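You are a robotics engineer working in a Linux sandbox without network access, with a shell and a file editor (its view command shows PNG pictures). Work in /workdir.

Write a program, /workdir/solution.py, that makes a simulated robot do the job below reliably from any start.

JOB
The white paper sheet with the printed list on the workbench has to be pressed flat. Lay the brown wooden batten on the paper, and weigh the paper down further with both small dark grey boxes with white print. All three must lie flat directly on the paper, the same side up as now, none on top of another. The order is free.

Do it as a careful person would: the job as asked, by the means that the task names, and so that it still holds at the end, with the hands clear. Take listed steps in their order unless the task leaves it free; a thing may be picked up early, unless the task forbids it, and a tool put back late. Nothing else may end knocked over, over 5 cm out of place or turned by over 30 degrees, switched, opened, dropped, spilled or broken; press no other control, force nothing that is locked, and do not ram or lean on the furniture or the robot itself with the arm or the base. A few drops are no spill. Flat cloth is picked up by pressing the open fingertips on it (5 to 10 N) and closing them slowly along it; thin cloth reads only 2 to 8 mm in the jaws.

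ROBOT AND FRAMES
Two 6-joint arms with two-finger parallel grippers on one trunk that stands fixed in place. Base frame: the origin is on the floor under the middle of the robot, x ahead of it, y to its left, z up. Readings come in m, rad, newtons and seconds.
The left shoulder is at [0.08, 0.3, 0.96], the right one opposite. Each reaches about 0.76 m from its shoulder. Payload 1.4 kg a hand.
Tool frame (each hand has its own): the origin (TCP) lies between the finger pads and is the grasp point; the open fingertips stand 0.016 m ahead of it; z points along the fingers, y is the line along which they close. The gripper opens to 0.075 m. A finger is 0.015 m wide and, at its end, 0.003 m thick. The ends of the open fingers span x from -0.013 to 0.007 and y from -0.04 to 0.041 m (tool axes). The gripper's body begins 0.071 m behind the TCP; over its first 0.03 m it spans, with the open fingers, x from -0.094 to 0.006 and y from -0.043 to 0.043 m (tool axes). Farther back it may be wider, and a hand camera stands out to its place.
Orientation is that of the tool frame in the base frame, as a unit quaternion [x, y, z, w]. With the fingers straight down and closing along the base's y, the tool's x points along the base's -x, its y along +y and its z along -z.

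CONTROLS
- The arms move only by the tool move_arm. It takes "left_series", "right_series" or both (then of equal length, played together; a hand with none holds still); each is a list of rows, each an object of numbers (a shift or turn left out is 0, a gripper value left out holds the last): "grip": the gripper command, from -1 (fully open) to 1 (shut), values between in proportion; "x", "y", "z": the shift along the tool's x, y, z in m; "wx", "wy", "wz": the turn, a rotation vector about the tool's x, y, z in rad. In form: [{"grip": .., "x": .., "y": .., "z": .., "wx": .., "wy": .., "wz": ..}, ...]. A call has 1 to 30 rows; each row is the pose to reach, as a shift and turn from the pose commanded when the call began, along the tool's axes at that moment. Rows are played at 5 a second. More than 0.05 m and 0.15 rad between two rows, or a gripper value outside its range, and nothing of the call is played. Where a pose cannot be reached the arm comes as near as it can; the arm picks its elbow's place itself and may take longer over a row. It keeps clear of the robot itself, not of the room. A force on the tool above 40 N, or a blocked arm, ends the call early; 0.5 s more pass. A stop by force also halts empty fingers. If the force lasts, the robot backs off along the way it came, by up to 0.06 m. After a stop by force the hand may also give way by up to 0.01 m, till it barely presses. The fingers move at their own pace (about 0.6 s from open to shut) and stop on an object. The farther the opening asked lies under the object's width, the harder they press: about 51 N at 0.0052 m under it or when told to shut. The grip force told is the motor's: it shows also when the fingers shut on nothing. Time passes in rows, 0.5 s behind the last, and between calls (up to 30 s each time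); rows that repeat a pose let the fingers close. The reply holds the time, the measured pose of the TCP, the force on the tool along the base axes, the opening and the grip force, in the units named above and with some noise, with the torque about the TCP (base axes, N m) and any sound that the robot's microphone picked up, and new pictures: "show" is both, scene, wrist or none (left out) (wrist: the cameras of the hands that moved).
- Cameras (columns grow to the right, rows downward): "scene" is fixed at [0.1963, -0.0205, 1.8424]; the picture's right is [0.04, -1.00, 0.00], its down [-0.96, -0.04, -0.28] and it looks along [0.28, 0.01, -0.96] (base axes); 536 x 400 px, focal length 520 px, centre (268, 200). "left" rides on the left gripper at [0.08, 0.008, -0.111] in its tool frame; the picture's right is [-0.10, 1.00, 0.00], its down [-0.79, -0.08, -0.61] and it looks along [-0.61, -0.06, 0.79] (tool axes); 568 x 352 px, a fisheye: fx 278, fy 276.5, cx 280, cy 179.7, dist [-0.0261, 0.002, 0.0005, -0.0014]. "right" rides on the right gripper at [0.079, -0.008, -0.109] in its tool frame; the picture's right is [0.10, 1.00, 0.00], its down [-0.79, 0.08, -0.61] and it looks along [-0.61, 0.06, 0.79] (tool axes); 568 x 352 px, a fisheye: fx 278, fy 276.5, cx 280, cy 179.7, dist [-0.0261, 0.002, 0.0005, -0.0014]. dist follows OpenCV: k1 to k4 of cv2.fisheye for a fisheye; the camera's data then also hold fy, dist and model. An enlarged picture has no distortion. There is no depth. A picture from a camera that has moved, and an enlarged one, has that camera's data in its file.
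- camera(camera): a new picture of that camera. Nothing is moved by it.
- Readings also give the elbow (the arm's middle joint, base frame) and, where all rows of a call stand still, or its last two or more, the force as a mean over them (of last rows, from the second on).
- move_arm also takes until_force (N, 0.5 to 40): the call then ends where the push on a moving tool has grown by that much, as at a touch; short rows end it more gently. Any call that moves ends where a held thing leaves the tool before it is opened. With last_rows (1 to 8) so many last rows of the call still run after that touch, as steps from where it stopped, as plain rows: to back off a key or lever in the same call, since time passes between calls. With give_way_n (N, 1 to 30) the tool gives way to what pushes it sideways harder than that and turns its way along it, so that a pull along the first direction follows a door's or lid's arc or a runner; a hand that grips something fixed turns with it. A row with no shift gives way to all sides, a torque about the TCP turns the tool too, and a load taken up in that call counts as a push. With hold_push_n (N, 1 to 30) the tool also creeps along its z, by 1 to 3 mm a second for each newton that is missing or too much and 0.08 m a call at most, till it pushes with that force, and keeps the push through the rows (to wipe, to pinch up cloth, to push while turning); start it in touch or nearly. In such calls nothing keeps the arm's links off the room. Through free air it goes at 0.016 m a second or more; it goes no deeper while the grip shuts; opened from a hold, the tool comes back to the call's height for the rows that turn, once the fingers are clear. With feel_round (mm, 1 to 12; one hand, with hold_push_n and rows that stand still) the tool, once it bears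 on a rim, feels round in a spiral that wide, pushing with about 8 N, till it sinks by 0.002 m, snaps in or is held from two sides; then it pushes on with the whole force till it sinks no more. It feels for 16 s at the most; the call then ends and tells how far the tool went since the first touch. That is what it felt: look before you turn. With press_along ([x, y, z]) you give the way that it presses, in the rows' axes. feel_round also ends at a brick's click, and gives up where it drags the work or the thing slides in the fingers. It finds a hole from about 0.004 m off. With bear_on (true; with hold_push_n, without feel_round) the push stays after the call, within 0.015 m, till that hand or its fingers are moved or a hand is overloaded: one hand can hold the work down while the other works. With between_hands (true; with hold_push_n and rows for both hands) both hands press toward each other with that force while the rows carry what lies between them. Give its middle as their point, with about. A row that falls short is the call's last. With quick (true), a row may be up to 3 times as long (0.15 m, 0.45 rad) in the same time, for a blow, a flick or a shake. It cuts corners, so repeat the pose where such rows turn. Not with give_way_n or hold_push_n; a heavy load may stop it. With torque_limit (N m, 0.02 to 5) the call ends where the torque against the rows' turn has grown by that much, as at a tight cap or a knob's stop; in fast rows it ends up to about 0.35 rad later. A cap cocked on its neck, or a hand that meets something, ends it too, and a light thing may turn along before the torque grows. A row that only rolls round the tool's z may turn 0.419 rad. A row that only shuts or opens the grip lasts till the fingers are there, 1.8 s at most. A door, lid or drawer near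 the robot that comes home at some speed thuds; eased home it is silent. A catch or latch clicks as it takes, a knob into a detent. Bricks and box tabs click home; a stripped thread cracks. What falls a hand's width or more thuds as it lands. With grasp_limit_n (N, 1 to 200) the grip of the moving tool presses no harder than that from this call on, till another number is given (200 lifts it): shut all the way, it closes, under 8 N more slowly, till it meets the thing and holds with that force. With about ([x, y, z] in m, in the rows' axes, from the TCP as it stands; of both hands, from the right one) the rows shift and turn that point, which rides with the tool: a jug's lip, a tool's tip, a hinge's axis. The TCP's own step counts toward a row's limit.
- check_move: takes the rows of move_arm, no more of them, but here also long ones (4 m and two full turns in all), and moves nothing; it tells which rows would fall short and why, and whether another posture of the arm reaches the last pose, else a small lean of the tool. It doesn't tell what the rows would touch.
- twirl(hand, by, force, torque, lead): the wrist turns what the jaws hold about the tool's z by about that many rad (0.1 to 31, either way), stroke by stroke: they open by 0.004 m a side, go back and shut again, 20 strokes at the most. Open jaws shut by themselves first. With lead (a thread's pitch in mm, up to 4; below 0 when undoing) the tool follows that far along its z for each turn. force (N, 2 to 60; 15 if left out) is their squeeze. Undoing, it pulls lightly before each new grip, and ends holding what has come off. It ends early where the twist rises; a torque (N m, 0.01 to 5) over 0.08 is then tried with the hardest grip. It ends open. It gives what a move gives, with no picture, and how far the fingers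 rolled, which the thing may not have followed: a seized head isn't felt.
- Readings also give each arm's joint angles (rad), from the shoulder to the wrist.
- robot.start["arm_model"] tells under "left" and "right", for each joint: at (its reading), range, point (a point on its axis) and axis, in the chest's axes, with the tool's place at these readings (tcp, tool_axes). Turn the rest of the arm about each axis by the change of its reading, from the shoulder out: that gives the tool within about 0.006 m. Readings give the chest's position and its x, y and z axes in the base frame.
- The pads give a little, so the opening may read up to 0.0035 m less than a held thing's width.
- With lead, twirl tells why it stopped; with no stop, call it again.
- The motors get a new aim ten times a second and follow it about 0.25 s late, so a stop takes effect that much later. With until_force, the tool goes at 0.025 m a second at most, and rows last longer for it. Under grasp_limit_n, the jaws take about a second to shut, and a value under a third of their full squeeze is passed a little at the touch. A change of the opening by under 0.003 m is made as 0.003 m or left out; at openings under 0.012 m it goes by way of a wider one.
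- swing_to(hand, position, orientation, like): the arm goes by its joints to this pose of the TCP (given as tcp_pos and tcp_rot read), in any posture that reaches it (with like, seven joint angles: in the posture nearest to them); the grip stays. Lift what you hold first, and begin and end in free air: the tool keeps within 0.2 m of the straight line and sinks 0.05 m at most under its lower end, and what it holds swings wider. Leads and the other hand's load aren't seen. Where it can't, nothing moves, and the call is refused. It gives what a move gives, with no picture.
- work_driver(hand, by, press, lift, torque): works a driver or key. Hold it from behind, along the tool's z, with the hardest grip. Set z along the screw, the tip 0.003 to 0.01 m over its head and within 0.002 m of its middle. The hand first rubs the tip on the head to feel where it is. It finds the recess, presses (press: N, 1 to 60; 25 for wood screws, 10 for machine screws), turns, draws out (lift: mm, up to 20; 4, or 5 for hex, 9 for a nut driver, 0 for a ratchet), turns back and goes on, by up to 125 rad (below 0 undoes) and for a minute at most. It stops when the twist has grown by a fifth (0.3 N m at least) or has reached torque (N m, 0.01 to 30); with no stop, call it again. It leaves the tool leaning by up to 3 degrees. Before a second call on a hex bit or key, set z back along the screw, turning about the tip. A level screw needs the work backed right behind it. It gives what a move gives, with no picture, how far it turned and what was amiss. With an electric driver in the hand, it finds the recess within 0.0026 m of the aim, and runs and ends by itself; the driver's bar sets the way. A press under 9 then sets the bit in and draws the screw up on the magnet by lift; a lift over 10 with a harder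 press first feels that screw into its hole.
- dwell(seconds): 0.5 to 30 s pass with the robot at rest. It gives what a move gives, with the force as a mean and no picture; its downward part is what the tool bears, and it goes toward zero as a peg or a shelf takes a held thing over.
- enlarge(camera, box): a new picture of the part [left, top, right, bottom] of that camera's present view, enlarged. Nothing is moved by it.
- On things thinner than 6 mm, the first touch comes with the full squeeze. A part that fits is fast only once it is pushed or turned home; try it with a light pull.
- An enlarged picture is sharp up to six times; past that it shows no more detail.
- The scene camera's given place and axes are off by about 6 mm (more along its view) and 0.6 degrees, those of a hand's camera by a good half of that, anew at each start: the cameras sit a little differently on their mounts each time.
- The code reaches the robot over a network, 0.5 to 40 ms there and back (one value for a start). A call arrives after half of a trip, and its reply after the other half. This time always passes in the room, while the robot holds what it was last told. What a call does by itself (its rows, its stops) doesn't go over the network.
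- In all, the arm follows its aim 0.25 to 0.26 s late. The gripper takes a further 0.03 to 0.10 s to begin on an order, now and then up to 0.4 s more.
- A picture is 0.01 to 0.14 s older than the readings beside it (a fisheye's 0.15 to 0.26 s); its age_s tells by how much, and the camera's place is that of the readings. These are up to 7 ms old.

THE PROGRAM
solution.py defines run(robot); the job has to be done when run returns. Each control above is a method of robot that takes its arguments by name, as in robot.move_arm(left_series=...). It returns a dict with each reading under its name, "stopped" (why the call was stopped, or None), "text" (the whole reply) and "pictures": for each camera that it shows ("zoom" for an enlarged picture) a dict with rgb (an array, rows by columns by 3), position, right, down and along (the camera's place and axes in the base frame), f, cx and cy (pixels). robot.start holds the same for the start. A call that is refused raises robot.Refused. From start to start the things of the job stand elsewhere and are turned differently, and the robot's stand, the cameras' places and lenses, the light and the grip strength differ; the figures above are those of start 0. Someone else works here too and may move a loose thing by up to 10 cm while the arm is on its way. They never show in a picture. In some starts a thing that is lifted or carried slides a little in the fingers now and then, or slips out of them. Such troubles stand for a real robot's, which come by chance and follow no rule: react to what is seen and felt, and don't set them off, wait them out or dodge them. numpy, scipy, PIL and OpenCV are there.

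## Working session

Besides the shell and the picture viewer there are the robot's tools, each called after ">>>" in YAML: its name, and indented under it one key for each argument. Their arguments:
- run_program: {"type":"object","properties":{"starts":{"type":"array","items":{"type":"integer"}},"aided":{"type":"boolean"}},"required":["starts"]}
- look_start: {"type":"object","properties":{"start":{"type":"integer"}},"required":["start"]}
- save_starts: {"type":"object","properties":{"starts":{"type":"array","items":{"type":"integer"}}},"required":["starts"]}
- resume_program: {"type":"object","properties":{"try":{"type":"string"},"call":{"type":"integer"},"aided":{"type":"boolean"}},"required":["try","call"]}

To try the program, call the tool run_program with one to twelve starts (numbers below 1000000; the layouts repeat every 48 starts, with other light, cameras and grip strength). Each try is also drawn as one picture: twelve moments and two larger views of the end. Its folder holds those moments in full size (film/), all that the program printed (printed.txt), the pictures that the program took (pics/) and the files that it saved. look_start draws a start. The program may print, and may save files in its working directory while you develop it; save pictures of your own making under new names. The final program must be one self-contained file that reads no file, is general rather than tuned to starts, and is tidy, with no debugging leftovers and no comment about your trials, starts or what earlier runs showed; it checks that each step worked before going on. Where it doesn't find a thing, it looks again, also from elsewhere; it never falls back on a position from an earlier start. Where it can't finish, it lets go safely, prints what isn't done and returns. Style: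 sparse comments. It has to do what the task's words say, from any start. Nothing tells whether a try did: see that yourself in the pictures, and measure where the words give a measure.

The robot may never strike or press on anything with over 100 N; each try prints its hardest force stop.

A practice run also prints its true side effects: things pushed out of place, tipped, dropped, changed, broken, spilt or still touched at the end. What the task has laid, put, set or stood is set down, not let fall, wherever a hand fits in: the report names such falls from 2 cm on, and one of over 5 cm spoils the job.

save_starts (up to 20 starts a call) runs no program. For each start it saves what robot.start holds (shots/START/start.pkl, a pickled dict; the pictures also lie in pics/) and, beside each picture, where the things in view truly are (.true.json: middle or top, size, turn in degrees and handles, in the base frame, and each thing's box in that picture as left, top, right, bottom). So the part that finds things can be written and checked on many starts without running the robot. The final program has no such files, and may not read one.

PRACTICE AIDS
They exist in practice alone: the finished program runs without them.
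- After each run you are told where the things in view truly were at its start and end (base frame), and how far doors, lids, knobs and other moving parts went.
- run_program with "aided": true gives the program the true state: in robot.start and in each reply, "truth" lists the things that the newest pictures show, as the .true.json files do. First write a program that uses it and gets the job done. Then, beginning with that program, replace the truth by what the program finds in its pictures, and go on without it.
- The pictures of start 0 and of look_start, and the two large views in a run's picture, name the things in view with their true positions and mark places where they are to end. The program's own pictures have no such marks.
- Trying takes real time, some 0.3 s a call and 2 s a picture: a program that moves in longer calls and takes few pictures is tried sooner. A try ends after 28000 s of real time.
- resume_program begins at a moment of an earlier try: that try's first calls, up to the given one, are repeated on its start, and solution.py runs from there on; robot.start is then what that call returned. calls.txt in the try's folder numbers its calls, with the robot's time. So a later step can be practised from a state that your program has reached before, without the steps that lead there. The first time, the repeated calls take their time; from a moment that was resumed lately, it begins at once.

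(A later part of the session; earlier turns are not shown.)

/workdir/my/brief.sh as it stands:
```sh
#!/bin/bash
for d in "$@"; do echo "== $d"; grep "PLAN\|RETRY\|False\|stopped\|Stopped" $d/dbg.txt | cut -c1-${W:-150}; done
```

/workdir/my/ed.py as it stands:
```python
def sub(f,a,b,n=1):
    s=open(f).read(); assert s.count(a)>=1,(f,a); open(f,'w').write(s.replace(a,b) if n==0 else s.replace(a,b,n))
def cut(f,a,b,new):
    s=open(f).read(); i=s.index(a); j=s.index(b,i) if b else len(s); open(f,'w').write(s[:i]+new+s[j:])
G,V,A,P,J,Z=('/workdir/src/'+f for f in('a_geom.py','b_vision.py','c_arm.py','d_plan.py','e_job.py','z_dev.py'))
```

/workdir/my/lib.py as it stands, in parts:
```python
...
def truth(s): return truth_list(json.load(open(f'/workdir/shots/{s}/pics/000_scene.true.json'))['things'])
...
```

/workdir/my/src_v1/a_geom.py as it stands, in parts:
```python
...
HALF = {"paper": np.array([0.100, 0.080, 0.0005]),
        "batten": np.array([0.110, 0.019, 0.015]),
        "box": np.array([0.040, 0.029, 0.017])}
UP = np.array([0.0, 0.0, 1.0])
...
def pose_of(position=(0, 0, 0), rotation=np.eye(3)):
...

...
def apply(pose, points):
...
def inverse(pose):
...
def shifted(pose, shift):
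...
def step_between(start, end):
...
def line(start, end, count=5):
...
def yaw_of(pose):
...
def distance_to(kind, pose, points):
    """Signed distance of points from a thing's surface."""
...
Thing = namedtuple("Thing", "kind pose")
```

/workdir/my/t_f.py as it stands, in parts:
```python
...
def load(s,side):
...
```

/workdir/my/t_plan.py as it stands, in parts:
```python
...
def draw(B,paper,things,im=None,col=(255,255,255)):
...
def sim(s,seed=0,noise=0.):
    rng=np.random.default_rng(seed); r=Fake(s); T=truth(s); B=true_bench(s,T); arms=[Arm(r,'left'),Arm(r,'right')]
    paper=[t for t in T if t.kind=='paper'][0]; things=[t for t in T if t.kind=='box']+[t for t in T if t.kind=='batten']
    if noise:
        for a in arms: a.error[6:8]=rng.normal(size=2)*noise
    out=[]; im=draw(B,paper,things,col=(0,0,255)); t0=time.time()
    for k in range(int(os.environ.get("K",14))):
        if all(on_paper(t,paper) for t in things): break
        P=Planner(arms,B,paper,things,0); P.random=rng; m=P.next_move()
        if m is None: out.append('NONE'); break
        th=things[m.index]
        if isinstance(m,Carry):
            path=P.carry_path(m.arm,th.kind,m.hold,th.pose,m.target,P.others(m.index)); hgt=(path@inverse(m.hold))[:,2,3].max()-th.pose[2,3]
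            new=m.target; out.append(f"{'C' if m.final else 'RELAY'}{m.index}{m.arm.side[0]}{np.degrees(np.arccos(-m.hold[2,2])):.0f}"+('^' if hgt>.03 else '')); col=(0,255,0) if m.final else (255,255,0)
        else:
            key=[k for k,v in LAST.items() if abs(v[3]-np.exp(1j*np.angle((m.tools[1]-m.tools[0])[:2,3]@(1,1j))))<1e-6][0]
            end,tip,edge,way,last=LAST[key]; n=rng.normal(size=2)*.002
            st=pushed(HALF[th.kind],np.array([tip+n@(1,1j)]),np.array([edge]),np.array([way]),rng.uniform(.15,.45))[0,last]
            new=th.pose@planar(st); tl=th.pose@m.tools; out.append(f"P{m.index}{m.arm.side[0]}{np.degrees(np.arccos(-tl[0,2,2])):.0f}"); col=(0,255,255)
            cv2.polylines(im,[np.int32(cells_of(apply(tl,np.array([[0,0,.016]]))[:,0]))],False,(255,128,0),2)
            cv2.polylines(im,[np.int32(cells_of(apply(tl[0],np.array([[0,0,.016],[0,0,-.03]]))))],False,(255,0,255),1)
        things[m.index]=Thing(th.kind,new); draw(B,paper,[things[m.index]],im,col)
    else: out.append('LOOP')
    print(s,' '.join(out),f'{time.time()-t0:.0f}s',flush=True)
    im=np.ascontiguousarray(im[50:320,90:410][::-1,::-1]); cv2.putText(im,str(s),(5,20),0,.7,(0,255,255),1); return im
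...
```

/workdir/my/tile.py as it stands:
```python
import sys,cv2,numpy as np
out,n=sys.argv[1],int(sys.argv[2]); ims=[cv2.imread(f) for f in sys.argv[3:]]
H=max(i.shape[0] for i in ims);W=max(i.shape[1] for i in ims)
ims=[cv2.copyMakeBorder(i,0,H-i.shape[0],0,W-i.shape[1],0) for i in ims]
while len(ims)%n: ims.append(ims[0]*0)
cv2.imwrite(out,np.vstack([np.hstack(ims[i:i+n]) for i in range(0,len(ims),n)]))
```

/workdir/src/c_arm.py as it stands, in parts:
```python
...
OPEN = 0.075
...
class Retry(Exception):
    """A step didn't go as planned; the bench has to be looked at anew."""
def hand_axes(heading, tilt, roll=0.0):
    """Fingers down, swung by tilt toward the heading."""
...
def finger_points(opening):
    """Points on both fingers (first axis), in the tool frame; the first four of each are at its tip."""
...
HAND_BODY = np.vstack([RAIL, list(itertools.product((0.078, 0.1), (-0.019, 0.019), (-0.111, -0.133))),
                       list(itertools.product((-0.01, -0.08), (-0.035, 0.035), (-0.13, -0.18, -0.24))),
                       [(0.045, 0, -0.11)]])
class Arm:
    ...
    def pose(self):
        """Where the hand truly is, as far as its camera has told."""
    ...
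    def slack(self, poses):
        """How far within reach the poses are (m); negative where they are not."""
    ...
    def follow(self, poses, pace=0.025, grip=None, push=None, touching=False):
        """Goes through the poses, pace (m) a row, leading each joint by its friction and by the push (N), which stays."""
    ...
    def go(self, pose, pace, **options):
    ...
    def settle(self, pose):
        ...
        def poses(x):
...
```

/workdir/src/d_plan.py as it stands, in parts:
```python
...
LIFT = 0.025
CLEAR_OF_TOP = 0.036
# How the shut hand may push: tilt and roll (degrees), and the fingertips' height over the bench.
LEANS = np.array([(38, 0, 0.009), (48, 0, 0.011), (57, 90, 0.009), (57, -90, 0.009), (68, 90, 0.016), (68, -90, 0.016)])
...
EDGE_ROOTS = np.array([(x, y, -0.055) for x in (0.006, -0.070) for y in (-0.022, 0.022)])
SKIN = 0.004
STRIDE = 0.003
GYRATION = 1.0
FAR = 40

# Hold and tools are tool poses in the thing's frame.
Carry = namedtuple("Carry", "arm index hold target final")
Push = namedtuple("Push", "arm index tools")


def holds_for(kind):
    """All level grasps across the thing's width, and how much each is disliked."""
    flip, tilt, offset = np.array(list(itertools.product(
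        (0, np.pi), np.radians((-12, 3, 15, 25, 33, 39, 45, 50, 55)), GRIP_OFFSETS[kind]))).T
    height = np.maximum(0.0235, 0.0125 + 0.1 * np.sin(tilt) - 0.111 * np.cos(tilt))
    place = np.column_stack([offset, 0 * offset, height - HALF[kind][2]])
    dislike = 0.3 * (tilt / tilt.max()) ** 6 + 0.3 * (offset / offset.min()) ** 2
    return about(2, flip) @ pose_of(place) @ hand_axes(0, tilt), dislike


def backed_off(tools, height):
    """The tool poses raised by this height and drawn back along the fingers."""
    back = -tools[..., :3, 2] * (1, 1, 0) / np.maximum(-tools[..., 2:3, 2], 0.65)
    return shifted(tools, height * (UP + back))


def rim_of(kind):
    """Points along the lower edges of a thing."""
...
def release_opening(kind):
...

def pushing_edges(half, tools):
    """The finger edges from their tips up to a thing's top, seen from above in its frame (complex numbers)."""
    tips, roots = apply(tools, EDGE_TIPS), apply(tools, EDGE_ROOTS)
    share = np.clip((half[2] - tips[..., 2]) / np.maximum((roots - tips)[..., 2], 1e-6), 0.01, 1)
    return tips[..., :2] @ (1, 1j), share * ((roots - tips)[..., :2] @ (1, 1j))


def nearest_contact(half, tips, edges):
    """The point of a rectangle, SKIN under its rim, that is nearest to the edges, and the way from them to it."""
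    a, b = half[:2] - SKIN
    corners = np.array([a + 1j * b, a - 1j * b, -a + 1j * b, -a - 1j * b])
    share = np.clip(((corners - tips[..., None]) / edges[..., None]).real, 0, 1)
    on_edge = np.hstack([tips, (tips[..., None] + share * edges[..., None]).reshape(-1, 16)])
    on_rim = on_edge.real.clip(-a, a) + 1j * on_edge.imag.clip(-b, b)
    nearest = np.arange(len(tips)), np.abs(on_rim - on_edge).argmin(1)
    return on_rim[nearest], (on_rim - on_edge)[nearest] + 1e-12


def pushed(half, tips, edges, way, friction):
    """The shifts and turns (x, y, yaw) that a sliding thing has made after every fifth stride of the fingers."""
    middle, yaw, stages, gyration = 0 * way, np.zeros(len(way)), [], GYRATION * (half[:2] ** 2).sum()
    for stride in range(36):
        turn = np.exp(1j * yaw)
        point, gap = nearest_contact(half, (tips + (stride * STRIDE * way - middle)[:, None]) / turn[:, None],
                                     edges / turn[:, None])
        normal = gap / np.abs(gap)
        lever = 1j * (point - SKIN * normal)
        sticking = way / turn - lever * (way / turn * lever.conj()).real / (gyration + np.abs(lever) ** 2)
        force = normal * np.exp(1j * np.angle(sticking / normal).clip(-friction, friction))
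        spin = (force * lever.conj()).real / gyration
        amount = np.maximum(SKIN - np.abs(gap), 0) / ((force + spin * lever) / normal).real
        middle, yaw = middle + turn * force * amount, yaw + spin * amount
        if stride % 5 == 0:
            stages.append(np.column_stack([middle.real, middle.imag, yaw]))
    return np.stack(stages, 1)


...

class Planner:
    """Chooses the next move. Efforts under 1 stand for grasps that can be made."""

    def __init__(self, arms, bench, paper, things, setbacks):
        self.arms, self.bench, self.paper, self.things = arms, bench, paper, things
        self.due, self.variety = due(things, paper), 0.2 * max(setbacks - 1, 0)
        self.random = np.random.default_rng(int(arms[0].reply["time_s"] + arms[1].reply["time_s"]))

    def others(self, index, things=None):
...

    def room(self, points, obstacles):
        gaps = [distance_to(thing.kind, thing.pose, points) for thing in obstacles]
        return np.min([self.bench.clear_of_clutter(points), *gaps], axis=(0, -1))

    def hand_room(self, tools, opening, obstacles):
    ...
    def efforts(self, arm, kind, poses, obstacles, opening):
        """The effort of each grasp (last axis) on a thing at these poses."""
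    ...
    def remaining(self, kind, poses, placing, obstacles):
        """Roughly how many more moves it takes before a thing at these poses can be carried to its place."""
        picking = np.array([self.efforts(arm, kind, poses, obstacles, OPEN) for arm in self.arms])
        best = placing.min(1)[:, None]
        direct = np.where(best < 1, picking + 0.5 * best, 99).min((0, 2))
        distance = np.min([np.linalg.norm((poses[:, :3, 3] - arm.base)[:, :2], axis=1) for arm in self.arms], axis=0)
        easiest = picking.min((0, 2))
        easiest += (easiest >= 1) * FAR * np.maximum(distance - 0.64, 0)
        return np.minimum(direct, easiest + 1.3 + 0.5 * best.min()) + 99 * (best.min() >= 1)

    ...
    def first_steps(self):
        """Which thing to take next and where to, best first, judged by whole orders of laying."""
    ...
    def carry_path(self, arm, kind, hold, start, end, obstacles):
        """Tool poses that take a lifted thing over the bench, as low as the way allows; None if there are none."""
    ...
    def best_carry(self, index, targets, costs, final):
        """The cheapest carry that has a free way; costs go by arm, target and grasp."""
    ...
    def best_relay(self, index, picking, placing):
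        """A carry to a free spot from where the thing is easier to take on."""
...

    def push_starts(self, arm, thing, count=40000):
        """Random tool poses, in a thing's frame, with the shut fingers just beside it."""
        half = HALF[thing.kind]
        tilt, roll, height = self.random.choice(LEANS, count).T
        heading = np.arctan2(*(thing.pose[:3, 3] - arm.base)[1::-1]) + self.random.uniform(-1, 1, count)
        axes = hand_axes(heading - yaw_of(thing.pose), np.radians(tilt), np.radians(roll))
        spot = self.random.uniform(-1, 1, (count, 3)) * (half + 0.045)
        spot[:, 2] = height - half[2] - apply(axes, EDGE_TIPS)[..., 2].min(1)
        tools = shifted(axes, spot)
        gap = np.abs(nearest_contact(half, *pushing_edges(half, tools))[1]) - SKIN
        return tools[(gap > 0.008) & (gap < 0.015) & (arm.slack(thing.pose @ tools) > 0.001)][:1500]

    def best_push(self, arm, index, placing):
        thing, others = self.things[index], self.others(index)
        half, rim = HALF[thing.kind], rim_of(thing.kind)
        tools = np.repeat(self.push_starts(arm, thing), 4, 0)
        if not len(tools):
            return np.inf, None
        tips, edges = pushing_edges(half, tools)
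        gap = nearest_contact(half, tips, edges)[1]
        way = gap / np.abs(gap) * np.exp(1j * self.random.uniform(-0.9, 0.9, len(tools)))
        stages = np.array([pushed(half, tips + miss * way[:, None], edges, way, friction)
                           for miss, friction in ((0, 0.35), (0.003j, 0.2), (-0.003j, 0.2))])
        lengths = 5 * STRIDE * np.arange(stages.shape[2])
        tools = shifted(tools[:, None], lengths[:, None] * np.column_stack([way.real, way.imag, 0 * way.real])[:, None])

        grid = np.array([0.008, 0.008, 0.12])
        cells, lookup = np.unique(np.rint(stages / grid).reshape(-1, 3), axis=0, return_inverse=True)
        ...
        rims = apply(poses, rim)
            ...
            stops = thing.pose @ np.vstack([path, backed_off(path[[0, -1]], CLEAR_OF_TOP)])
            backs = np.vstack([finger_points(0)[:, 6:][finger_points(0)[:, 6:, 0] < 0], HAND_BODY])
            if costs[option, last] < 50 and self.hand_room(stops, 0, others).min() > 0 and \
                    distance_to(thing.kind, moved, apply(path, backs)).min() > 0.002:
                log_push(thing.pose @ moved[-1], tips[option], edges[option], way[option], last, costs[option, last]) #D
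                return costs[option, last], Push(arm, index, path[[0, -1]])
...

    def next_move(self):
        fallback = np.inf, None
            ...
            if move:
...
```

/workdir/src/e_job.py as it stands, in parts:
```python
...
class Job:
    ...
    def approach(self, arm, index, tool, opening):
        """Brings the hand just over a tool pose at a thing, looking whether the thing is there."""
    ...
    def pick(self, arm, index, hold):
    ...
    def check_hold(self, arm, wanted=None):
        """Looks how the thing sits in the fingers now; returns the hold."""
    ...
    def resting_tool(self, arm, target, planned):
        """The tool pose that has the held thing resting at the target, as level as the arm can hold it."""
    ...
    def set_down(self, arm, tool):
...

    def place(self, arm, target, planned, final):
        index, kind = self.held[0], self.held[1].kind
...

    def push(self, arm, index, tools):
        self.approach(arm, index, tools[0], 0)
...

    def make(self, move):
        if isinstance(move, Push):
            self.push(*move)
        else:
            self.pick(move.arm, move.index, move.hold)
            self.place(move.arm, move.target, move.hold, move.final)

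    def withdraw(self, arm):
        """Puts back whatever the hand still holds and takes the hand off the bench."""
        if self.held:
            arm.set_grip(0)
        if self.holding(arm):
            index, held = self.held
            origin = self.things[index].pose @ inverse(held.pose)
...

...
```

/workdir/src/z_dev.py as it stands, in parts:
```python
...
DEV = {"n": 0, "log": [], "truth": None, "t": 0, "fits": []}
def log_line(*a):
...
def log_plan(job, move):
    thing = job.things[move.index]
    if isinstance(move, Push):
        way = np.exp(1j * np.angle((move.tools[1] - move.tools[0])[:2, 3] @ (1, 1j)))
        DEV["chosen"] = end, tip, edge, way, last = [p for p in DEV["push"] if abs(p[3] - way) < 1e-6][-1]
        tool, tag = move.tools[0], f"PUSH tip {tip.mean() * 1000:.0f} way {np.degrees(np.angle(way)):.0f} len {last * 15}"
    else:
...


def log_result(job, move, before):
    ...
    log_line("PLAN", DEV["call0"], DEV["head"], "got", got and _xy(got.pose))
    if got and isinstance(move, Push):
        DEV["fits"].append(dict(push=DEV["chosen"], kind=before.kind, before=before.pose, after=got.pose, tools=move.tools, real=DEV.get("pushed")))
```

```bash
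cd /workdir; my/brief.sh runs/016_* | grep -v "False.*\[0. 0. 0.\]$"; cd my; python3 t_push.py ../runs/016_*; python3 t_cal.py ../runs/015_start[37] ../runs/016_*; grep -h "at start\|at end" ../runs/016_*/dbg.txt | paste - -
```

```text
== runs/016_start10
PLAN 15 CARRY off 0 batten right tilt 25 slack 80 (507,-127,32) -> (371,49,49) got (374,56,49)
PLAN 35 CARRY off 0 box left tilt 33 slack 48 (607,158,165) -> (471,44,139) got (473,44,139)
PLAN 55 PUSH tip -41-67j way 21 len 105 box right tilt 68 slack 23 (697,-153,96) -> (644,-80,116) got (644,-83,115)
PLAN 68 PUSH tip 24-56j way 92 len 105 box left tilt 57 slack 39 (644,-83,115) -> (598,-126,162) got (617,-130,157)
PLAN 81 CARRY off 10 box right tilt 45 slack 39 (617,-130,157) -> (407,-47,49) got (407,-47,49)
== runs/016_start16
   look v5 False err [ 11.3    6.42 -17.61] [-0.81  3.89  1.86] change [0. 0. 0.] [-0.  0. -0.] [21.  0.  0. 17.] [70.  0.  0. 17.]
RETRY the box is not where it was
PLAN 15 PUSH tip 62+33j way -120 len 90 box left tilt 68 slack 63 (729,123,27) -> (708,56,1) got (729,124,27)
PLAN 22 PUSH tip -38-60j way 67 len 90 box left tilt 57 slack 51 (729,124,27) -> (743,184,176) got (751,180,12)
PLAN 35 CARRY off 0 batten right tilt 39 slack 45 (580,-61,36) -> (443,117,50) got (443,117,50)
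PLAN 55 CARRY off 18 box left tilt 55 slack 10 (751,180,12) -> (464,19,139) got (465,20,139)
PLAN 79 PUSH tip -5-65j way 94 len 105 box right tilt 68 slack 31 (728,-125,171) -> (697,-197,17) got (739,-195,15)
   look v30 False err [  7.45 -11.39  -2.32] [ 1.54  1.35 -0.96] change [0. 0. 0.] [-0.  0.  0.] [33.  0.  0.] [58.  0.  0.]
PLAN 92 CARRY off 18 box right tilt 55 slack 20 (739,-195,15) -> (544,96,49) got (541,95,50)
== runs/016_start24
PLAN 15 CARRY off 0 box left tilt 33 slack 123 (480,204,13) -> (415,-67,139) got (413,-70,139)
PLAN 35 PUSH tip 112-36j way 106 len 90 batten left tilt 48 slack 17 (689,14,119) -> (663,-21,137) got (678,-29,137)
PLAN 46 PUSH tip 51-37j way 89 len 105 batten left tilt 57 slack 27 (678,-29,137) -> (627,-87,156) got (651,-86,164)
PLAN 60 CARRY off 30 batten right tilt 55 slack 47 (651,-86,164) -> (395,32,49) got (398,36,49)
PLAN 84 CARRY off 10 box right tilt 39 slack 41 (633,-224,162) -> (496,10,49) got (498,13,49)
== runs/016_start26
PLAN 15 CARRY off 30 batten right tilt 39 slack 46 (613,-75,35) -> (369,-20,49) got (366,-20,50)
PLAN 35 CARRY off 18 box right tilt 55 slack 12 (590,98,65) -> (470,-40,49) got (468,-39,49)
PLAN 56 PUSH tip 45-52j way 114 len 105 box right tilt 68 slack 36 (706,-203,120) -> (682,-271,158) got (700,-252,130)
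PLAN 69 PUSH tip 29-56j way 95 len 90 box right tilt 68 slack 38 (700,-252,130) -> (675,-299,171) got (688,-299,167)
PLAN 82 CARRY off 10 box right tilt 50 slack 34 (688,-299,167) -> (404,-115,49) got (406,-114,49)
== runs/016_start33
PLAN 15 CARRY off 0 box left tilt 15 slack 77 (476,181,166) -> (417,19,139) got (416,21,139)
PLAN 35 CARRY off 0 batten right tilt 25 slack 62 (530,-200,36) -> (437,-78,49) got (437,-77,49)
PLAN 55 PUSH tip -39-61j way 68 len 105 box right tilt 68 slack 2 (731,-187,79) -> (687,-134,39) got (697,-129,53)
PLAN 68 PUSH tip -7-60j way 93 len 75 box right tilt 68 slack 38 (697,-129,53) -> (665,-95,24) got (681,-97,25)
stopped in row 4 (right hand): the held thing left the tool; the commanded pose is now the measured one
RETRY stopped in row 4 (right hand): the held thing left the tool; the commanded pose is now the measured one
PLAN 81 CARRY off 10 box right tilt 50 slack 21 (681,-97,25) -> (336,-56,49) got (416,21,141)
PLAN 96 CARRY off 10 box right tilt 50 slack 28 (673,-96,26) -> (336,-56,49) got (338,-61,48)
== runs/016_start37
PLAN 15 PUSH tip 37-53j way 136 len 60 box left tilt 38 slack 33 (534,258,92) -> (506,220,98) got (508,229,96)
PLAN 26 CARRY off 0 box left tilt 33 slack 38 (508,229,96) -> (408,17,139) got (408,18,139)
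PLAN 48 PUSH tip 62-37j way 155 len 105 box right tilt 48 slack 24 (686,-251,122) -> (667,-290,153) got (712,-312,126)
PLAN 59 PUSH tip 40-73j way 132 len 105 box right tilt 68 slack 45 (712,-312,126) -> (709,-400,145) got (714,-384,120)
PLAN 72 PUSH tip 31-59j way 96 len 90 box right tilt 68 slack 24 (714,-384,120) -> (684,-422,158) got (696,-425,154)
PLAN 85 CARRY off 10 box right tilt 50 slack 12 (696,-425,154) -> (327,-60,49) got (330,-58,48)
PLAN 108 RELAY off 80 batten left tilt 55 slack 33 (645,-56,125) -> (540,-179,169) got (536,-180,169)
PLAN 130 CARRY off 0 batten right tilt 25 slack 51 (536,-180,169) -> (428,-81,49) got (427,-80,49)
== runs/016_start42
PLAN 15 CARRY off 0 box left tilt 25 slack 124 (478,215,160) -> (493,19,139) got (494,19,139)
PLAN 37 CARRY off 0 batten right tilt 33 slack 43 (566,-88,49) -> (396,24,49) got (396,22,49)
PLAN 57 PUSH tip 39-53j way 100 len 105 box left tilt 57 slack 18 (678,-103,124) -> (647,-155,169) got (668,-136,142)
PLAN 72 PUSH tip 43-46j way 113 len 75 box right tilt 48 slack 20 (668,-136,142) -> (606,-139,160) got (672,-181,159)
PLAN 84 CARRY off 10 box right tilt 50 slack 33 (672,-181,159) -> (416,-74,139) got (416,-70,139)
_start10 box tilt 68 roll 90 gap 8.7 [  6.   -8.6 -18. ] body 33 plan [78.06 45.19] 20 got [74.46 45.29] 19
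_start10 box tilt 57 roll -90 gap 7.9 [  6.    7.4 -12. ] body 51 plan [-19.09  60.17] 46 got [-31.01  44.61] 41
_start16 box tilt 57 roll 90 gap 9.1 [  6.  -7. -10.] body 45 plan [39.45 47.42] -31 got [44.64 41.  ] -15
_start16 box tilt 68 roll -90 gap 11.2 [  6.  16. -36.] body 35 plan [19.07 75.93] 26 got [-21.98  67.  ] 24
_start24 batten tilt 48 roll 0 gap 10.5 [-6.27 -5.    0.  ] body 60 plan [-18.34  39.3 ] 18 got [-32.33  30.27] 18
_start24 batten tilt 57 roll -90 gap 9.1 [  6.    19.79 -42.  ] body 34 plan [-2.35 76.86] 19 got [-18.48  59.98] 26
_start26 box tilt 68 roll -90 gap 9.1 [6.   4.75 2.  ] body 50 plan [-47.2   54.77] 38 got [-39.69  29.17] 11
_start26 box tilt 68 roll -90 gap 7.8 [ 6.   6.6 -8. ] body 56 plan [-18.94  49.53] 40 got [-27.68  39.6 ] 36
_start33 box tilt 68 roll 90 gap 10.0 [  6.  -7. -10.] body 44 plan [42.97 53.88] -39 got [50.34 44.63] -25
_start33 box tilt 68 roll 90 gap 7.0 [  6.   -11.63 -26.  ] body 43 plan [ 8.47 45.84] -30 got [16.13 32.04] -29
_start37 box tilt 38 roll 0 gap 10.3 [ -0.55  -7.4  -12.  ] body 49 plan [-37.38  29.44] 6 got [-28.62  26.55] 4
_start37 box tilt 48 roll 0 gap 15.2 [  6.  -12.5 -28. ] body 38 plan [-23.76  36.84] 31 got [-65.64  10.21] 4
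_start37 box tilt 68 roll 90 gap 8.3 [-33.    8.2 -16. ] body 34 plan [-69.42  54.39] 19 got [-59.51  40.17] -7
_start37 box tilt 68 roll -90 gap 11.6 [ 6.   6.6 -8. ] body 56 plan [-18.3   45.65] 38 got [-27.25  35.89] 34
_start42 box tilt 57 roll -90 gap 10.6 [ 6.  -6.2 -6. ] body 59 plan [-26.57  54.95] 46 got [-21.62  26.72] 18
_start42 box tilt 48 roll 0 gap 10.8 [-9.55 -5.4  -2.  ] body 50 plan [46.33 41.01] 18 got [-31.24  32.76] 17
real True
0.5 [48.5, 48.7, 41.4, 38.5, 33.5, 31.8]
0.75 [43.8, 42.6, 40.7, 29.3, 28.2, 26.6]
1 [35.0, 40.2, 39.7, 27.5, 27.2, 26.3]
1.3 [36.9, 40.3, 34.2, 28.0, 28.1, 28.2]
1.7 [40.8, 38.4, 34.7, 30.9, 31.0, 31.1]
real False
0.5 [50.8, 52.4, 47.8, 45.9, 38.5, 36.8]
0.75 [43.1, 49.2, 48.5, 40.8, 34.9, 33.1]
1 [37.3, 44.5, 44.1, 33.0, 33.3, 32.0]
1.3 [39.2, 43.1, 45.0, 33.9, 34.2, 33.1]
1.7 [43.1, 41.0, 40.2, 35.5, 35.7, 35.8]
/015_start3 box tilt 68 [-46.    51.98  30.67] [-36.63  48.8   33.83] [-29.53  50.64  40.57] [-29.53  50.64  40.57]
/015_start7 box tilt 48 [-6.02 58.62 18.75] [-0.83 71.92  2.45] [-0.83 71.92  2.45] [-0.83 71.92  2.45]
/015_start7 box tilt 68 [76.64 21.97 16.03] [74.29 17.26 15.7 ] [76.15  9.9  15.06] [76.15  9.9  15.06]
/015_start7 box tilt 57 [-34.72  35.04  17.  ] [-38.36  54.6   41.32] [-37.93  54.74  41.62] [-37.93  54.74  41.62]
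/015_start7 box tilt 48 [ 1.93 30.36 24.24] [-1.1  39.24 19.53] [ 1.44 39.75 20.82] [ 1.47 39.76 20.84]
016_start10 box tilt 68 [74.46 45.29 19.15] [71.7  40.39 18.33] [71.69 40.46 18.27] [71.69 40.46 18.27]
016_start10 box tilt 57 [-31.01  44.61  41.4 ] [-21.42  51.56  41.18] [-14.98  55.97  44.2 ] [-13.84  56.83  44.98]
016_start16 box tilt 57 [ 44.64  41.   -14.75] [ 39.26  41.15 -20.66] [ 34.72  42.96 -27.72] [ 34.72  42.96 -27.72]
016_start16 box tilt 68 [-21.98  67.    24.2 ] [19.77 57.68 27.7 ] [10.4  68.48 25.76] [-10.5   69.3   20.19]
016_start24 batten tilt 48 [-32.33  30.27  17.97] [58.9  18.84  4.63] [-19.93  35.44  15.89] [-21.54  35.08  15.83]
016_start24 batten tilt 57 [-18.48  59.98  26.43] [-5.07 72.83 18.47] [-2.18 73.68 18.61] [-2.18 73.68 18.61]
016_start26 box tilt 68 [-39.69  29.17  10.93] [-36.2   24.52   8.73] [-41.24  51.31  36.42] [-41.24  51.31  36.42]
016_start26 box tilt 68 [-27.68  39.6   36.12] [-19.74  42.31  33.86] [-14.68  44.11  37.03] [-14.63  44.13  37.06]
016_start33 box tilt 68 [ 50.34  44.63 -25.28] [ 44.21  41.64 -18.35] [ 36.95  49.88 -36.83] [ 36.95  49.88 -36.83]
016_start33 box tilt 68 [ 16.13  32.04 -28.61] [ 10.36  35.73 -26.75] [  4.38  38.75 -29.06] [  4.25  38.82 -29.15]
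016_start37 box tilt 38 [-28.62  26.55   4.47] [-28.4   21.34   2.55] [-28.21  21.75   3.3 ] [-28.21  21.75   3.3 ]
016_start37 box tilt 48 [-65.64  10.21   4.31] [ 6.9  24.63 20.27] [-56.52  19.63  20.39] [-71.49  19.67  16.75]
016_start37 box tilt 68 [-59.51  40.17  -6.63] [65.04 40.46 24.53] [-62.52  48.69  17.  ] [-62.52  48.69  17.  ]
016_start37 box tilt 68 [-27.25  35.89  34.09] [-19.94  39.1   30.02] [-14.14  40.52  34.25] [-14.13  40.52  34.25]
016_start42 box tilt 57 [-21.62  26.72  18.19] [-28.67  52.8   43.53] [-25.91  54.34  45.04] [-25.85  54.37  45.07]
016_start42 box tilt 48 [-31.24  32.76  16.85] [41.83 20.47 12.03] [-22.22  36.5   14.52] [-23.92  36.23  14.23]
  at start [ 1.53 -1.36 -0.13]	  at end [ 4.73 -6.3   0.39]
  at start [ 0.41  0.63 -0.72]	  at end [ 5.58  4.56 -3.65]
  at start [-1.02 -0.33  0.64]	  at end [-0.55 -7.94  0.45]
  at start [-0.38  0.71 -0.38]	  at end [ 1.53 10.03  1.12]
  at start [ 0.3  -0.89 -0.01]	  at end [6.3  2.72 4.36]
  at start [ 1.13 -0.06  0.83]	  at end [ 2.5   2.87 -1.8 ]
  at start [0.37 0.25 0.64]	  at end [ 0.81  7.35 -2.36]
  at start [-0.71  0.32 -0.68]	  at end [2.87 7.24 1.18]
  at start [-0.64 -0.13  0.58]	  at end [ 4.15 -6.94 -2.9 ]
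  at start [-0.51 -0.41 -0.02]	  at end [ 3.82 -6.83 -1.96]
  at start [ 1.3   1.01 -1.93]	  at end [9.12 7.73 7.07]
  at start [ 0.8  -1.6  -0.71]	  at end [ 0.9  10.9   6.46]
  at start [ 0.5  -0.62  1.51]	  at end [3.1  9.46 2.9 ]
  at start [ 0.24 -0.34 -0.04]	  at end [ 4.36  7.21 -1.34]
  at start [1.22 0.69 1.53]	  at end [ 1.06  0.97 -2.68]
  at start [ 0.2   0.31 -0.74]	  at end [1.09 9.01 2.18]
```

```bash
cd /workdir/my; python3 - <<'E'
from lib import *
for s in (12,36,39,45):
    print(s,[(t.kind,(t.pose[:2,3]*1000).round().tolist(),round(np.degrees(yaw_of(t.pose))%180)) for t in truth(s)])
    print('   ',[(t['name'],t['centre'],t.get('size')) for t in json.load(open(f'/workdir/shots/{s}/pics/000_scene.true.json'))['things'] if t['name'][-3:] not in('box','ten','ist')])
E
grep -n "v[3-9] " ../runs/016_start16/dbg.txt | cut -c1-200
python3 tile.py t.png 3 ../shots/12/pics/000_scene.png ../shots/36/pics/000_scene.png ../shots/39/pics/000_scene.png ../shots/45/pics/000_scene.png ../runs/016_start16/v005.jpg ../runs/016_start16/v008.jpg
```

```text
12 [('batten', [581.0, -146.0], 20), ('paper', [598.0, 130.0], 4), ('box', [695.0, -262.0], 4), ('box', [820.0, 194.0], 124)]
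    [('moisture meter button', [0.692, -0.551, 0.909], None), ('moisture meter', [0.712, -0.551, 0.893], [0.06, 0.135, 0.026]), ('laser measure button', [0.706, -0.62, 0.911], None)]
36 [('batten', [719.0, -177.0], 49), ('paper', [598.0, 30.0], 4), ('box', [556.0, -200.0], 72), ('box', [796.0, 155.0], 58)]
    [('moisture meter button', [0.727, -0.59, 0.909], None), ('moisture meter', [0.747, -0.59, 0.893], [0.06, 0.135, 0.026])]
39 [('batten', [567.0, -32.0], 174), ('paper', [598.0, 130.0], 4), ('box', [691.0, -224.0], 177), ('box', [781.0, -2.0], 160)]
    [('moisture meter button', [0.692, -0.521, 0.909], None), ('moisture meter', [0.712, -0.521, 0.893], [0.06, 0.135, 0.026]), ('laser measure button', [0.706, -0.62, 0.911], None)]
45 [('batten', [719.0, 45.0], 1), ('paper', [598.0, 230.0], 4), ('box', [613.0, -129.0], 133), ('box', [774.0, 247.0], 97)]
    [('screwdriver', [0.56, -0.68, 0.892], [0.2, 0.03, 0.03]), ('laser measure button', [0.706, -0.52, 0.911], None), ('moisture meter button', [0.767, -0.39, 0.909], None), ('laser measure', [0.72, -0.52, 0.894], [0.048, 0.116, 0.028]), ('moisture meter', [0.787, -0.39, 0.893], [0.06, 0.135, 0.026])]
13:   look v3 True err [ 9.06  3.64 -6.66] [2.59 3.47 2.92] change [ 9.06  3.64 -6.66] [2.59 3.47 2.92] [  0.  14.  72. 180.] [  0.  14.  72. 180.]
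18:   look v4 True err [ 5.58 -7.66 -0.19] [ 0.73  0.52 -2.92] change [ 5.58 -7.66 -0.19] [ 0.73  0.52 -2.92] [  0.  47. 103. 140.] [  0.  50. 113. 140.]
25:   look v5 False err [ 11.3    6.42 -17.61] [-0.81  3.89  1.86] change [0. 0. 0.] [-0.  0. -0.] [21.  0.  0. 17.] [70.  0.  0. 17.]
33: survey v6 [('box', [729.0, 124.0], 26.9), ('box', [728.0, -125.0], 171.1), ('batten', [580.0, -61.0], 35.8), ('paper', [482.0, 84.0], 49.6)]
40:   look v7 True err [ 13.19   3.45 -20.14] [1.41 4.34 3.14] change [ 2.6  -3.47 -1.91] [ 0.33  1.22 -0.26] [66. 34.  4. 61.] [66. 39.  4. 61.]
43:   look v8 True err [ 13.81   1.77 -20.68] [1.25 4.49 2.64] change [ 0.74 -2.37  0.41] [-0.11  0.12 -0.49] [70. 30.  0. 28.] [70. 33.  0. 30.]
56: survey v9 [('box', [751.0, 180.0], 12.1), ('box', [728.0, -125.0], 171.2), ('batten', [580.0, -61.0], 35.7), ('paper', [482.0, 83.0], 49.5)]
```

View /workdir/my/t.png

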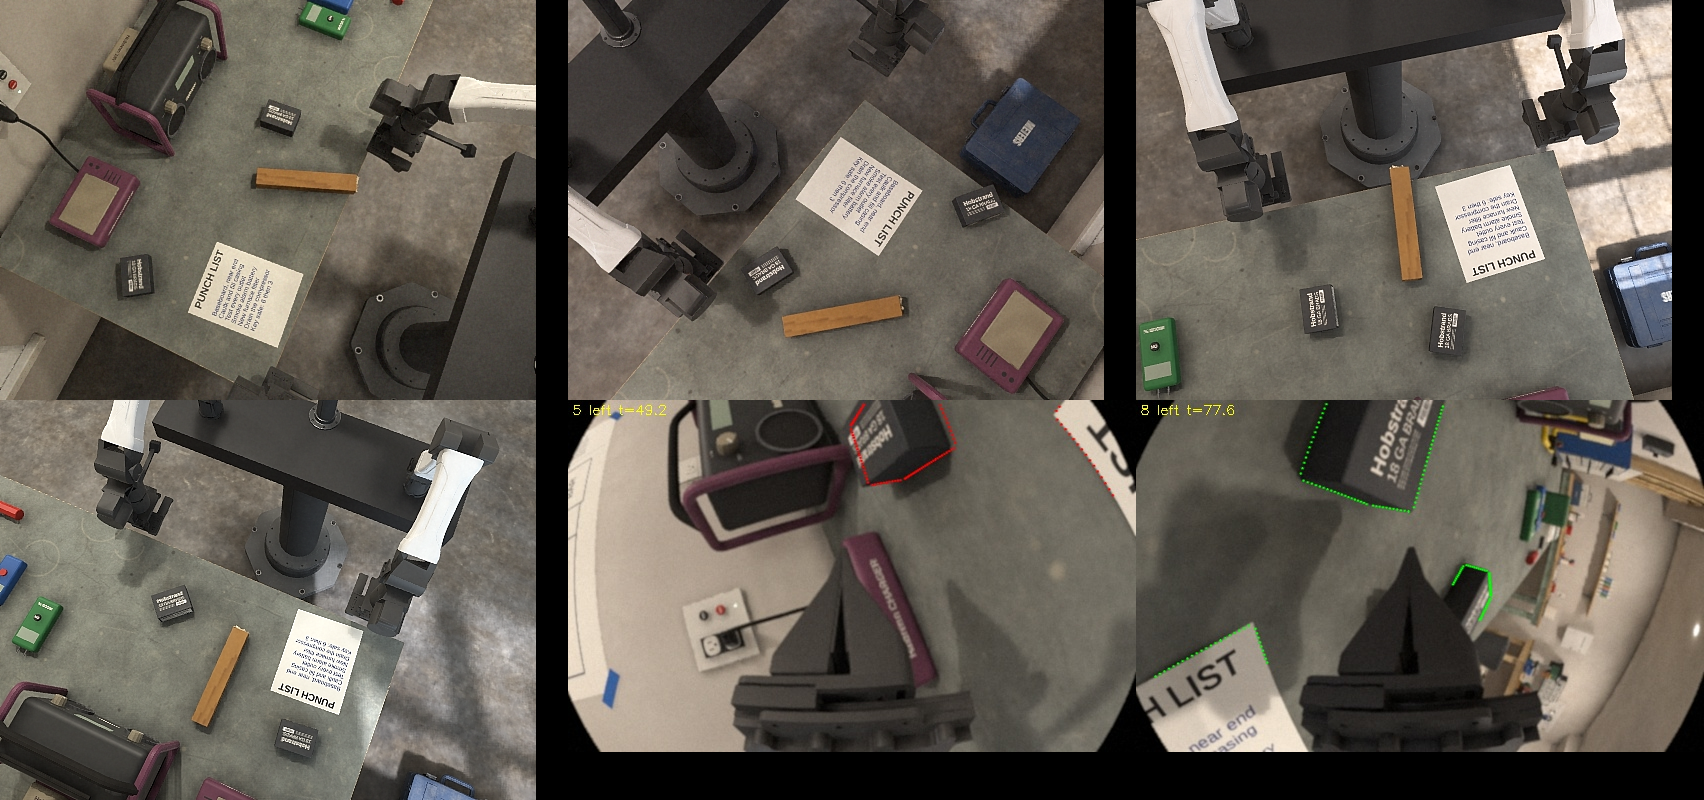

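```bash
cd /workdir; cp -r src my/src_v2; cd my; cat > /tmp/e.py <<'E'
from ed import *
cut(P,'# How the shut hand may push','def holds_for','''SKIN = 0.004
STRIDE = 0.003
FAR = 40

# Hold and tools are tool poses in the thing's frame.
Carry = namedtuple("Carry", "arm index hold target final")
Push = namedtuple("Push", "arm index tools")
Rake = namedtuple("Rake", "arm index tools carry")
# Four edges from tips to roots and the points that must not touch (tool frame); leans are tilt, roll and height.
Pusher = namedtuple("Pusher", "tips roots untouched opening span leans")


''')
sub(P,'''def backed_off(''','''def shut_fingers():
    tips, roots = (np.array([(x, y, z) for x in (0.006, back) for y in (-side, side)])
                   for back, side, z in ((-0.010, 0.002, 0.016), (-0.070, 0.022, -0.055)))
    leans = [(38, 0, 0.009), (48, 0, 0.011), (57, 90, 0.009), (57, -90, 0.009), (68, 90, 0.016), (68, -90, 0.016)]
    return Pusher(tips, roots, np.vstack([*finger_points(0)[:, -10:], HAND_BODY]), 0, 0.045, leans)


def held_batten():
    hold = pose_of((-0.08, 0, 0.0235 - HALF["batten"][2])) @ hand_axes(0, np.radians(50))
    corners = apply(inverse(hold), HALF["batten"] * [(1, 1, -1), (1, -1, -1), (-1, -1, -1), (-1, 1, -1)])
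    untouched = np.vstack([*finger_points(OPEN), HAND_BODY])
    return Pusher(corners, np.roll(corners, 1, 0), untouched, release_opening("batten"), 0.12, [(50, 0, 0.0)])


def backed_off(''')
cut(P,'def pushing_edges','def nearest_contact','''def pushing_edges(pusher, half, tools):
    """The pusher's edges up to a thing's top, seen from above in its frame (complex numbers)."""
    tips, roots = apply(tools, pusher.tips), apply(tools, pusher.roots)
    share = np.clip((half[2] - tips[..., 2]) / np.maximum((roots - tips)[..., 2], 1e-6), 0.01, 1)
    return tips[..., :2] @ (1, 1j), share * ((roots - tips)[..., :2] @ (1, 1j))


''')
sub(P,'GYRATION * (half','(half')
sub(P,'after every fifth stride of the fingers','after every fifth stride of the edges')
cut(P,'    def push_starts','        gap = nearest_contact(half, tips, edges)[1]','''    def push_starts(self, arm, thing, pusher, count=40000):
        """Random tool poses, in a thing's frame, with the pusher just beside it."""
        half = HALF[thing.kind]
        tilt, roll, height = self.random.choice(pusher.leans, count).T
        heading = np.arctan2(*(thing.pose[:3, 3] - arm.base)[1::-1]) + self.random.uniform(-1, 1, count)
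        axes = hand_axes(heading - yaw_of(thing.pose), np.radians(tilt), np.radians(roll))
        tips = apply(axes, pusher.tips)
        spot = self.random.uniform(-1, 1, (count, 3)) * (half + pusher.span) - tips.mean(1)
        spot[:, 2] = height - half[2] - tips[..., 2].min(1)
        tools = shifted(axes, spot)
        gap = np.abs(nearest_contact(half, *pushing_edges(pusher, half, tools))[1]) - SKIN
        return tools[(gap > 0.008) & (gap < 0.015) & (arm.slack(thing.pose @ tools) > 0.001)][:1500]

    def best_push(self, arm, index, placing, pusher, others):
        thing = self.things[index]
        half, rim = HALF[thing.kind], rim_of(thing.kind)
        tools = np.repeat(self.push_starts(arm, thing, pusher), 4, 0)
        if not len(tools):
            return np.inf, None
        tips, edges = pushing_edges(pusher, half, tools)
''')
sub(P,'((0, 0.35), (0.003j, 0.2), (-0.003j, 0.2))','((0, 0.7), (0.004j, 0.3), (-0.004j, 0.3))')
cut(P,'            backs = np.vstack','                log_push','''            room = min(self.hand_room(stops, pusher.opening, others).min(),
                       self.room(apply(stops, np.vstack(np.linspace(pusher.tips, pusher.roots, 12))), others).min() - 0.006,
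                       distance_to(thing.kind, moved, apply(path, pusher.untouched)).min() - 0.002)
            if costs[option, last] < 50 and room > 0:
''')
cut(P,'    def next_move',None,'''    def best_rake(self, index, placing):
        """A sweep of the batten that draws a far box nearer, or the move that brings the batten to hand for it."""
        batten = len(self.things) - 1
        others = [thing for thing in self.others(index) if thing.kind == "box"]
        cost, push = cheapest(self.best_push(arm, index, placing, held_batten(), others) for arm in self.arms)
        if not push or self.things[batten].kind != "batten":
            return np.inf, None
        tool, holds = self.things[index].pose @ push.tools[0], holds_for("batten")[0]
        places = tool @ inverse(holds)
        fitting = np.abs(apply(inverse(tool), places[:, :3, 3]) - held_batten().tips.mean(0)).max(1) < 0.02
        fitting &= places[:, 2, 2] > 0.9999
        usable = np.multiply.outer([arm is push.arm for arm in self.arms], np.diag(fitting)[fitting])
        move = self.best_move(batten, places[fitting], np.where(usable, 0, 99))[1]
        if isinstance(move, Carry) and move.final:
            move = Rake(*push, move)
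        return (cost + 0.8, move) if move else (np.inf, None)

    def best_move(self, index, places, placing):
        """The carry to one of the places, or else the move that prepares it best, and how much will be left to do."""
        thing, obstacles = self.things[index], self.others(index)
        picking = np.array([self.efforts(arm, thing.kind, thing.pose[None], obstacles, OPEN) for arm in self.arms])
        _, move = self.best_carry(index, places, np.where((picking < 1) & (placing < 1), picking + placing, 99), True)
        if move:
            return 0, move
        options = [self.best_relay(index, picking, placing)] if picking.min() < 1 else []
        if distance_to("paper", self.paper.pose, apply(thing.pose, rim_of(thing.kind))).min() > 0.002:
            options += [self.best_push(arm, index, placing, shut_fingers(), obstacles) for arm in self.arms]
            if thing.kind == "box" and self.distance(thing.pose) > 0.70:
                options.append(self.best_rake(index, placing))
        log_line("  prep", index, [round(float(o[0]), 2) for o in options]) #D
        return cheapest(options)

    def next_move(self):
        options = []
        for index, side, end in self.first_steps()[:6]:
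            thing, obstacles = self.things[index], self.others(index)
            places = self.places(thing.kind, side, end)
            placing = self.placing(thing.kind, places, obstacles)
            cost, move = self.best_move(index, places, placing)
            loss = cost - self.remaining(thing.kind, thing.pose[None], placing, obstacles)[0] - 1.2
            log_line("  loss", index, side, end, loss) #D
            if loss < 0:
                return move
            options.append((loss, move))
        return cheapest(options)[1]
''')
sub(P,'''class Planner:''','''def cheapest(options):
    return min(options, key=lambda option: option[0], default=(np.inf, None))


class Planner:''')
sub(P,'''        distance = np.min([np.linalg.norm((poses[:, :3, 3] - arm.base)[:, :2], axis=1) for arm in self.arms], axis=0)
''','')
sub(P,'np.maximum(distance - 0.64, 0)','np.maximum(self.distance(poses) - 0.64, 0)')
sub(P,'''    def room(self''','''    def distance(self, poses):
        return np.min([np.linalg.norm((poses[..., :3, 3] - arm.base)[..., :2], axis=-1) for arm in self.arms], axis=0)

    def room(self''')

cut(J,'    def place(self','    def push(self','''    def carry(self, move, beside=None):
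        """Takes a thing to just over its target, which goes by the paper or by the thing beside it; returns the tool pose there."""
        def anchor():
            return self.paper.pose if beside is None else self.things[beside].pose

        arm, index, planned, target, final = move
        kind, target = self.things[index].kind, inverse(anchor()) @ target
        self.pick(arm, index, planned)
        hold = self.check_hold(arm)
        start, planner = arm.pose() @ inverse(hold), self.planner()
        for way in (hold, planned):
            path = planner.carry_path(arm, kind, way, start, anchor() @ target, planner.others(index))
            if path is not None:
                break
        else:
            raise Retry("there is no way to the place")
        log_line("  carry height", (path[:, 2, 3].max() - path[0, 2, 3] + LIFT) * 1000) #D
        arm.follow(path, 0.015)
        for height in (0.012, 0.008, 0.008):
            self.check_hold(arm, -1 if final and beside is None else beside)
            tool = self.resting_tool(arm, anchor() @ target, planned)
            miss = step_between(tool, arm.pose())
            log_line("  over place", miss[:3] * 1000, np.degrees(miss[3:])) #D
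            if np.linalg.norm(miss[:2]) < 0.004 and miss[2] < 0.016:
                break
            arm.go(shifted(tool, UP * height), 0.006)
        return tool

    def sweep(self, arm, start, index, tools):
        """Pushes from the start pose, a little farther than the soft joints lag, and returns the pose just clear again."""
        way = self.things[index].pose[:3, :3] @ (tools[1] - tools[0])[:3, 3]
        lag = 0.006 * way / np.linalg.norm(way)
        if min(arm.slack(start), arm.slack(shifted(start, way))) < -0.006:
            raise Retry(f"the {self.things[index].kind} is out of reach")
        arm.go(start, 0.006)
        arm.settle(start)
        log_line("  at start", step_between(start, arm.pose())[:3] * 1000) #D
        arm.follow(line(start, shifted(start, way + lag)), 0.004, touching=True)
        log_line("  at end", step_between(shifted(start, way), arm.pose())[:3] * 1000); DEV["pushed"] = start, arm.pose() #D
        clear = shifted(start, way - 1.5 * lag)
        arm.follow(clear, 0.007, touching=True)
        return clear

''')
cut(J,'    def push(self','    def withdraw','''    def make(self, move):
        arm = move.arm
        if isinstance(move, Carry):
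            self.set_down(arm, self.carry(move))
        elif isinstance(move, Rake):
            start = shifted(self.carry(move.carry, move.index), 0.005 * UP)
            self.set_down(arm, shifted(self.sweep(arm, start, move.index, move.tools), -0.005 * UP))
        else:
            self.approach(arm, move.index, move.tools[0], 0)
            clear = self.sweep(arm, self.things[move.index].pose @ move.tools[0], move.index, move.tools)
            arm.follow(line(clear, backed_off(clear, CLEAR_OF_TOP)), 0.007)

''')
sub(Z,'if isinstance(move, Push):\n        way','if not isinstance(move, Carry):\n        way')
sub(Z,'f"PUSH tip','f"{type(move).__name__.upper()} tip')
sub(Z,'if got and isinstance(move, Push):','if got and not isinstance(move, Carry):')
sub(Z,'real=DEV.get("pushed")','real=DEV.pop("pushed", None), rake=isinstance(move, Rake)')
T='/workdir/my/t_plan.py'
sub(T,'rng.uniform(.15,.45)','rng.uniform(.2,.7)')
sub(T,'out.append(f"P{m.index}','out.append(f"{type(m).__name__[:2]}{m.index}')
sub(T,'''        things[m.index]=Thing''','''            if isinstance(m,Rake):
                b=Thing('batten',shifted(m.carry.target,(tl[1]-tl[0])[:3,3]*(1-.009/np.linalg.norm((tl[1]-tl[0])[:3,3])))); things[2]=b; draw(B,paper,[b],im,(255,100,100))
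        things[m.index]=Thing''')
E
PYTHONPATH=. python3 /tmp/e.py; (OMP_NUM_THREADS=1 python3 t_plan.py p0.png 12 36 &  OMP_NUM_THREADS=1 python3 t_plan.py p1.png 39 45; wait)
```

```text
12 C2r50 Ra1l50 C2l45 Ra1l50 C2l50 C1l55 RELAY0r50 C0l45^ 22s
39 C2l45 C0r50 C0l50 RELAY2l39 C2l39 RELAY2l45^ C2l45^ RELAY2l45^ C2l45^ RELAY2l39 C2l39 RELAY2l45^ C2l45^ RELAY2l45^ LOOP 46s
45 Pu1l68 Ra1l50 C2l45 Pu1l68 C0l55 C1l55 15s
36 C0r45 C0l50 C2r55 Ra1l50 C2l50^ Ra1l50 C2l50^ Ra1r50 C2r50 Pu1l57 Pu1l57 Pu1l57 Pu1l57 Pu1l57 LOOP 39s
```

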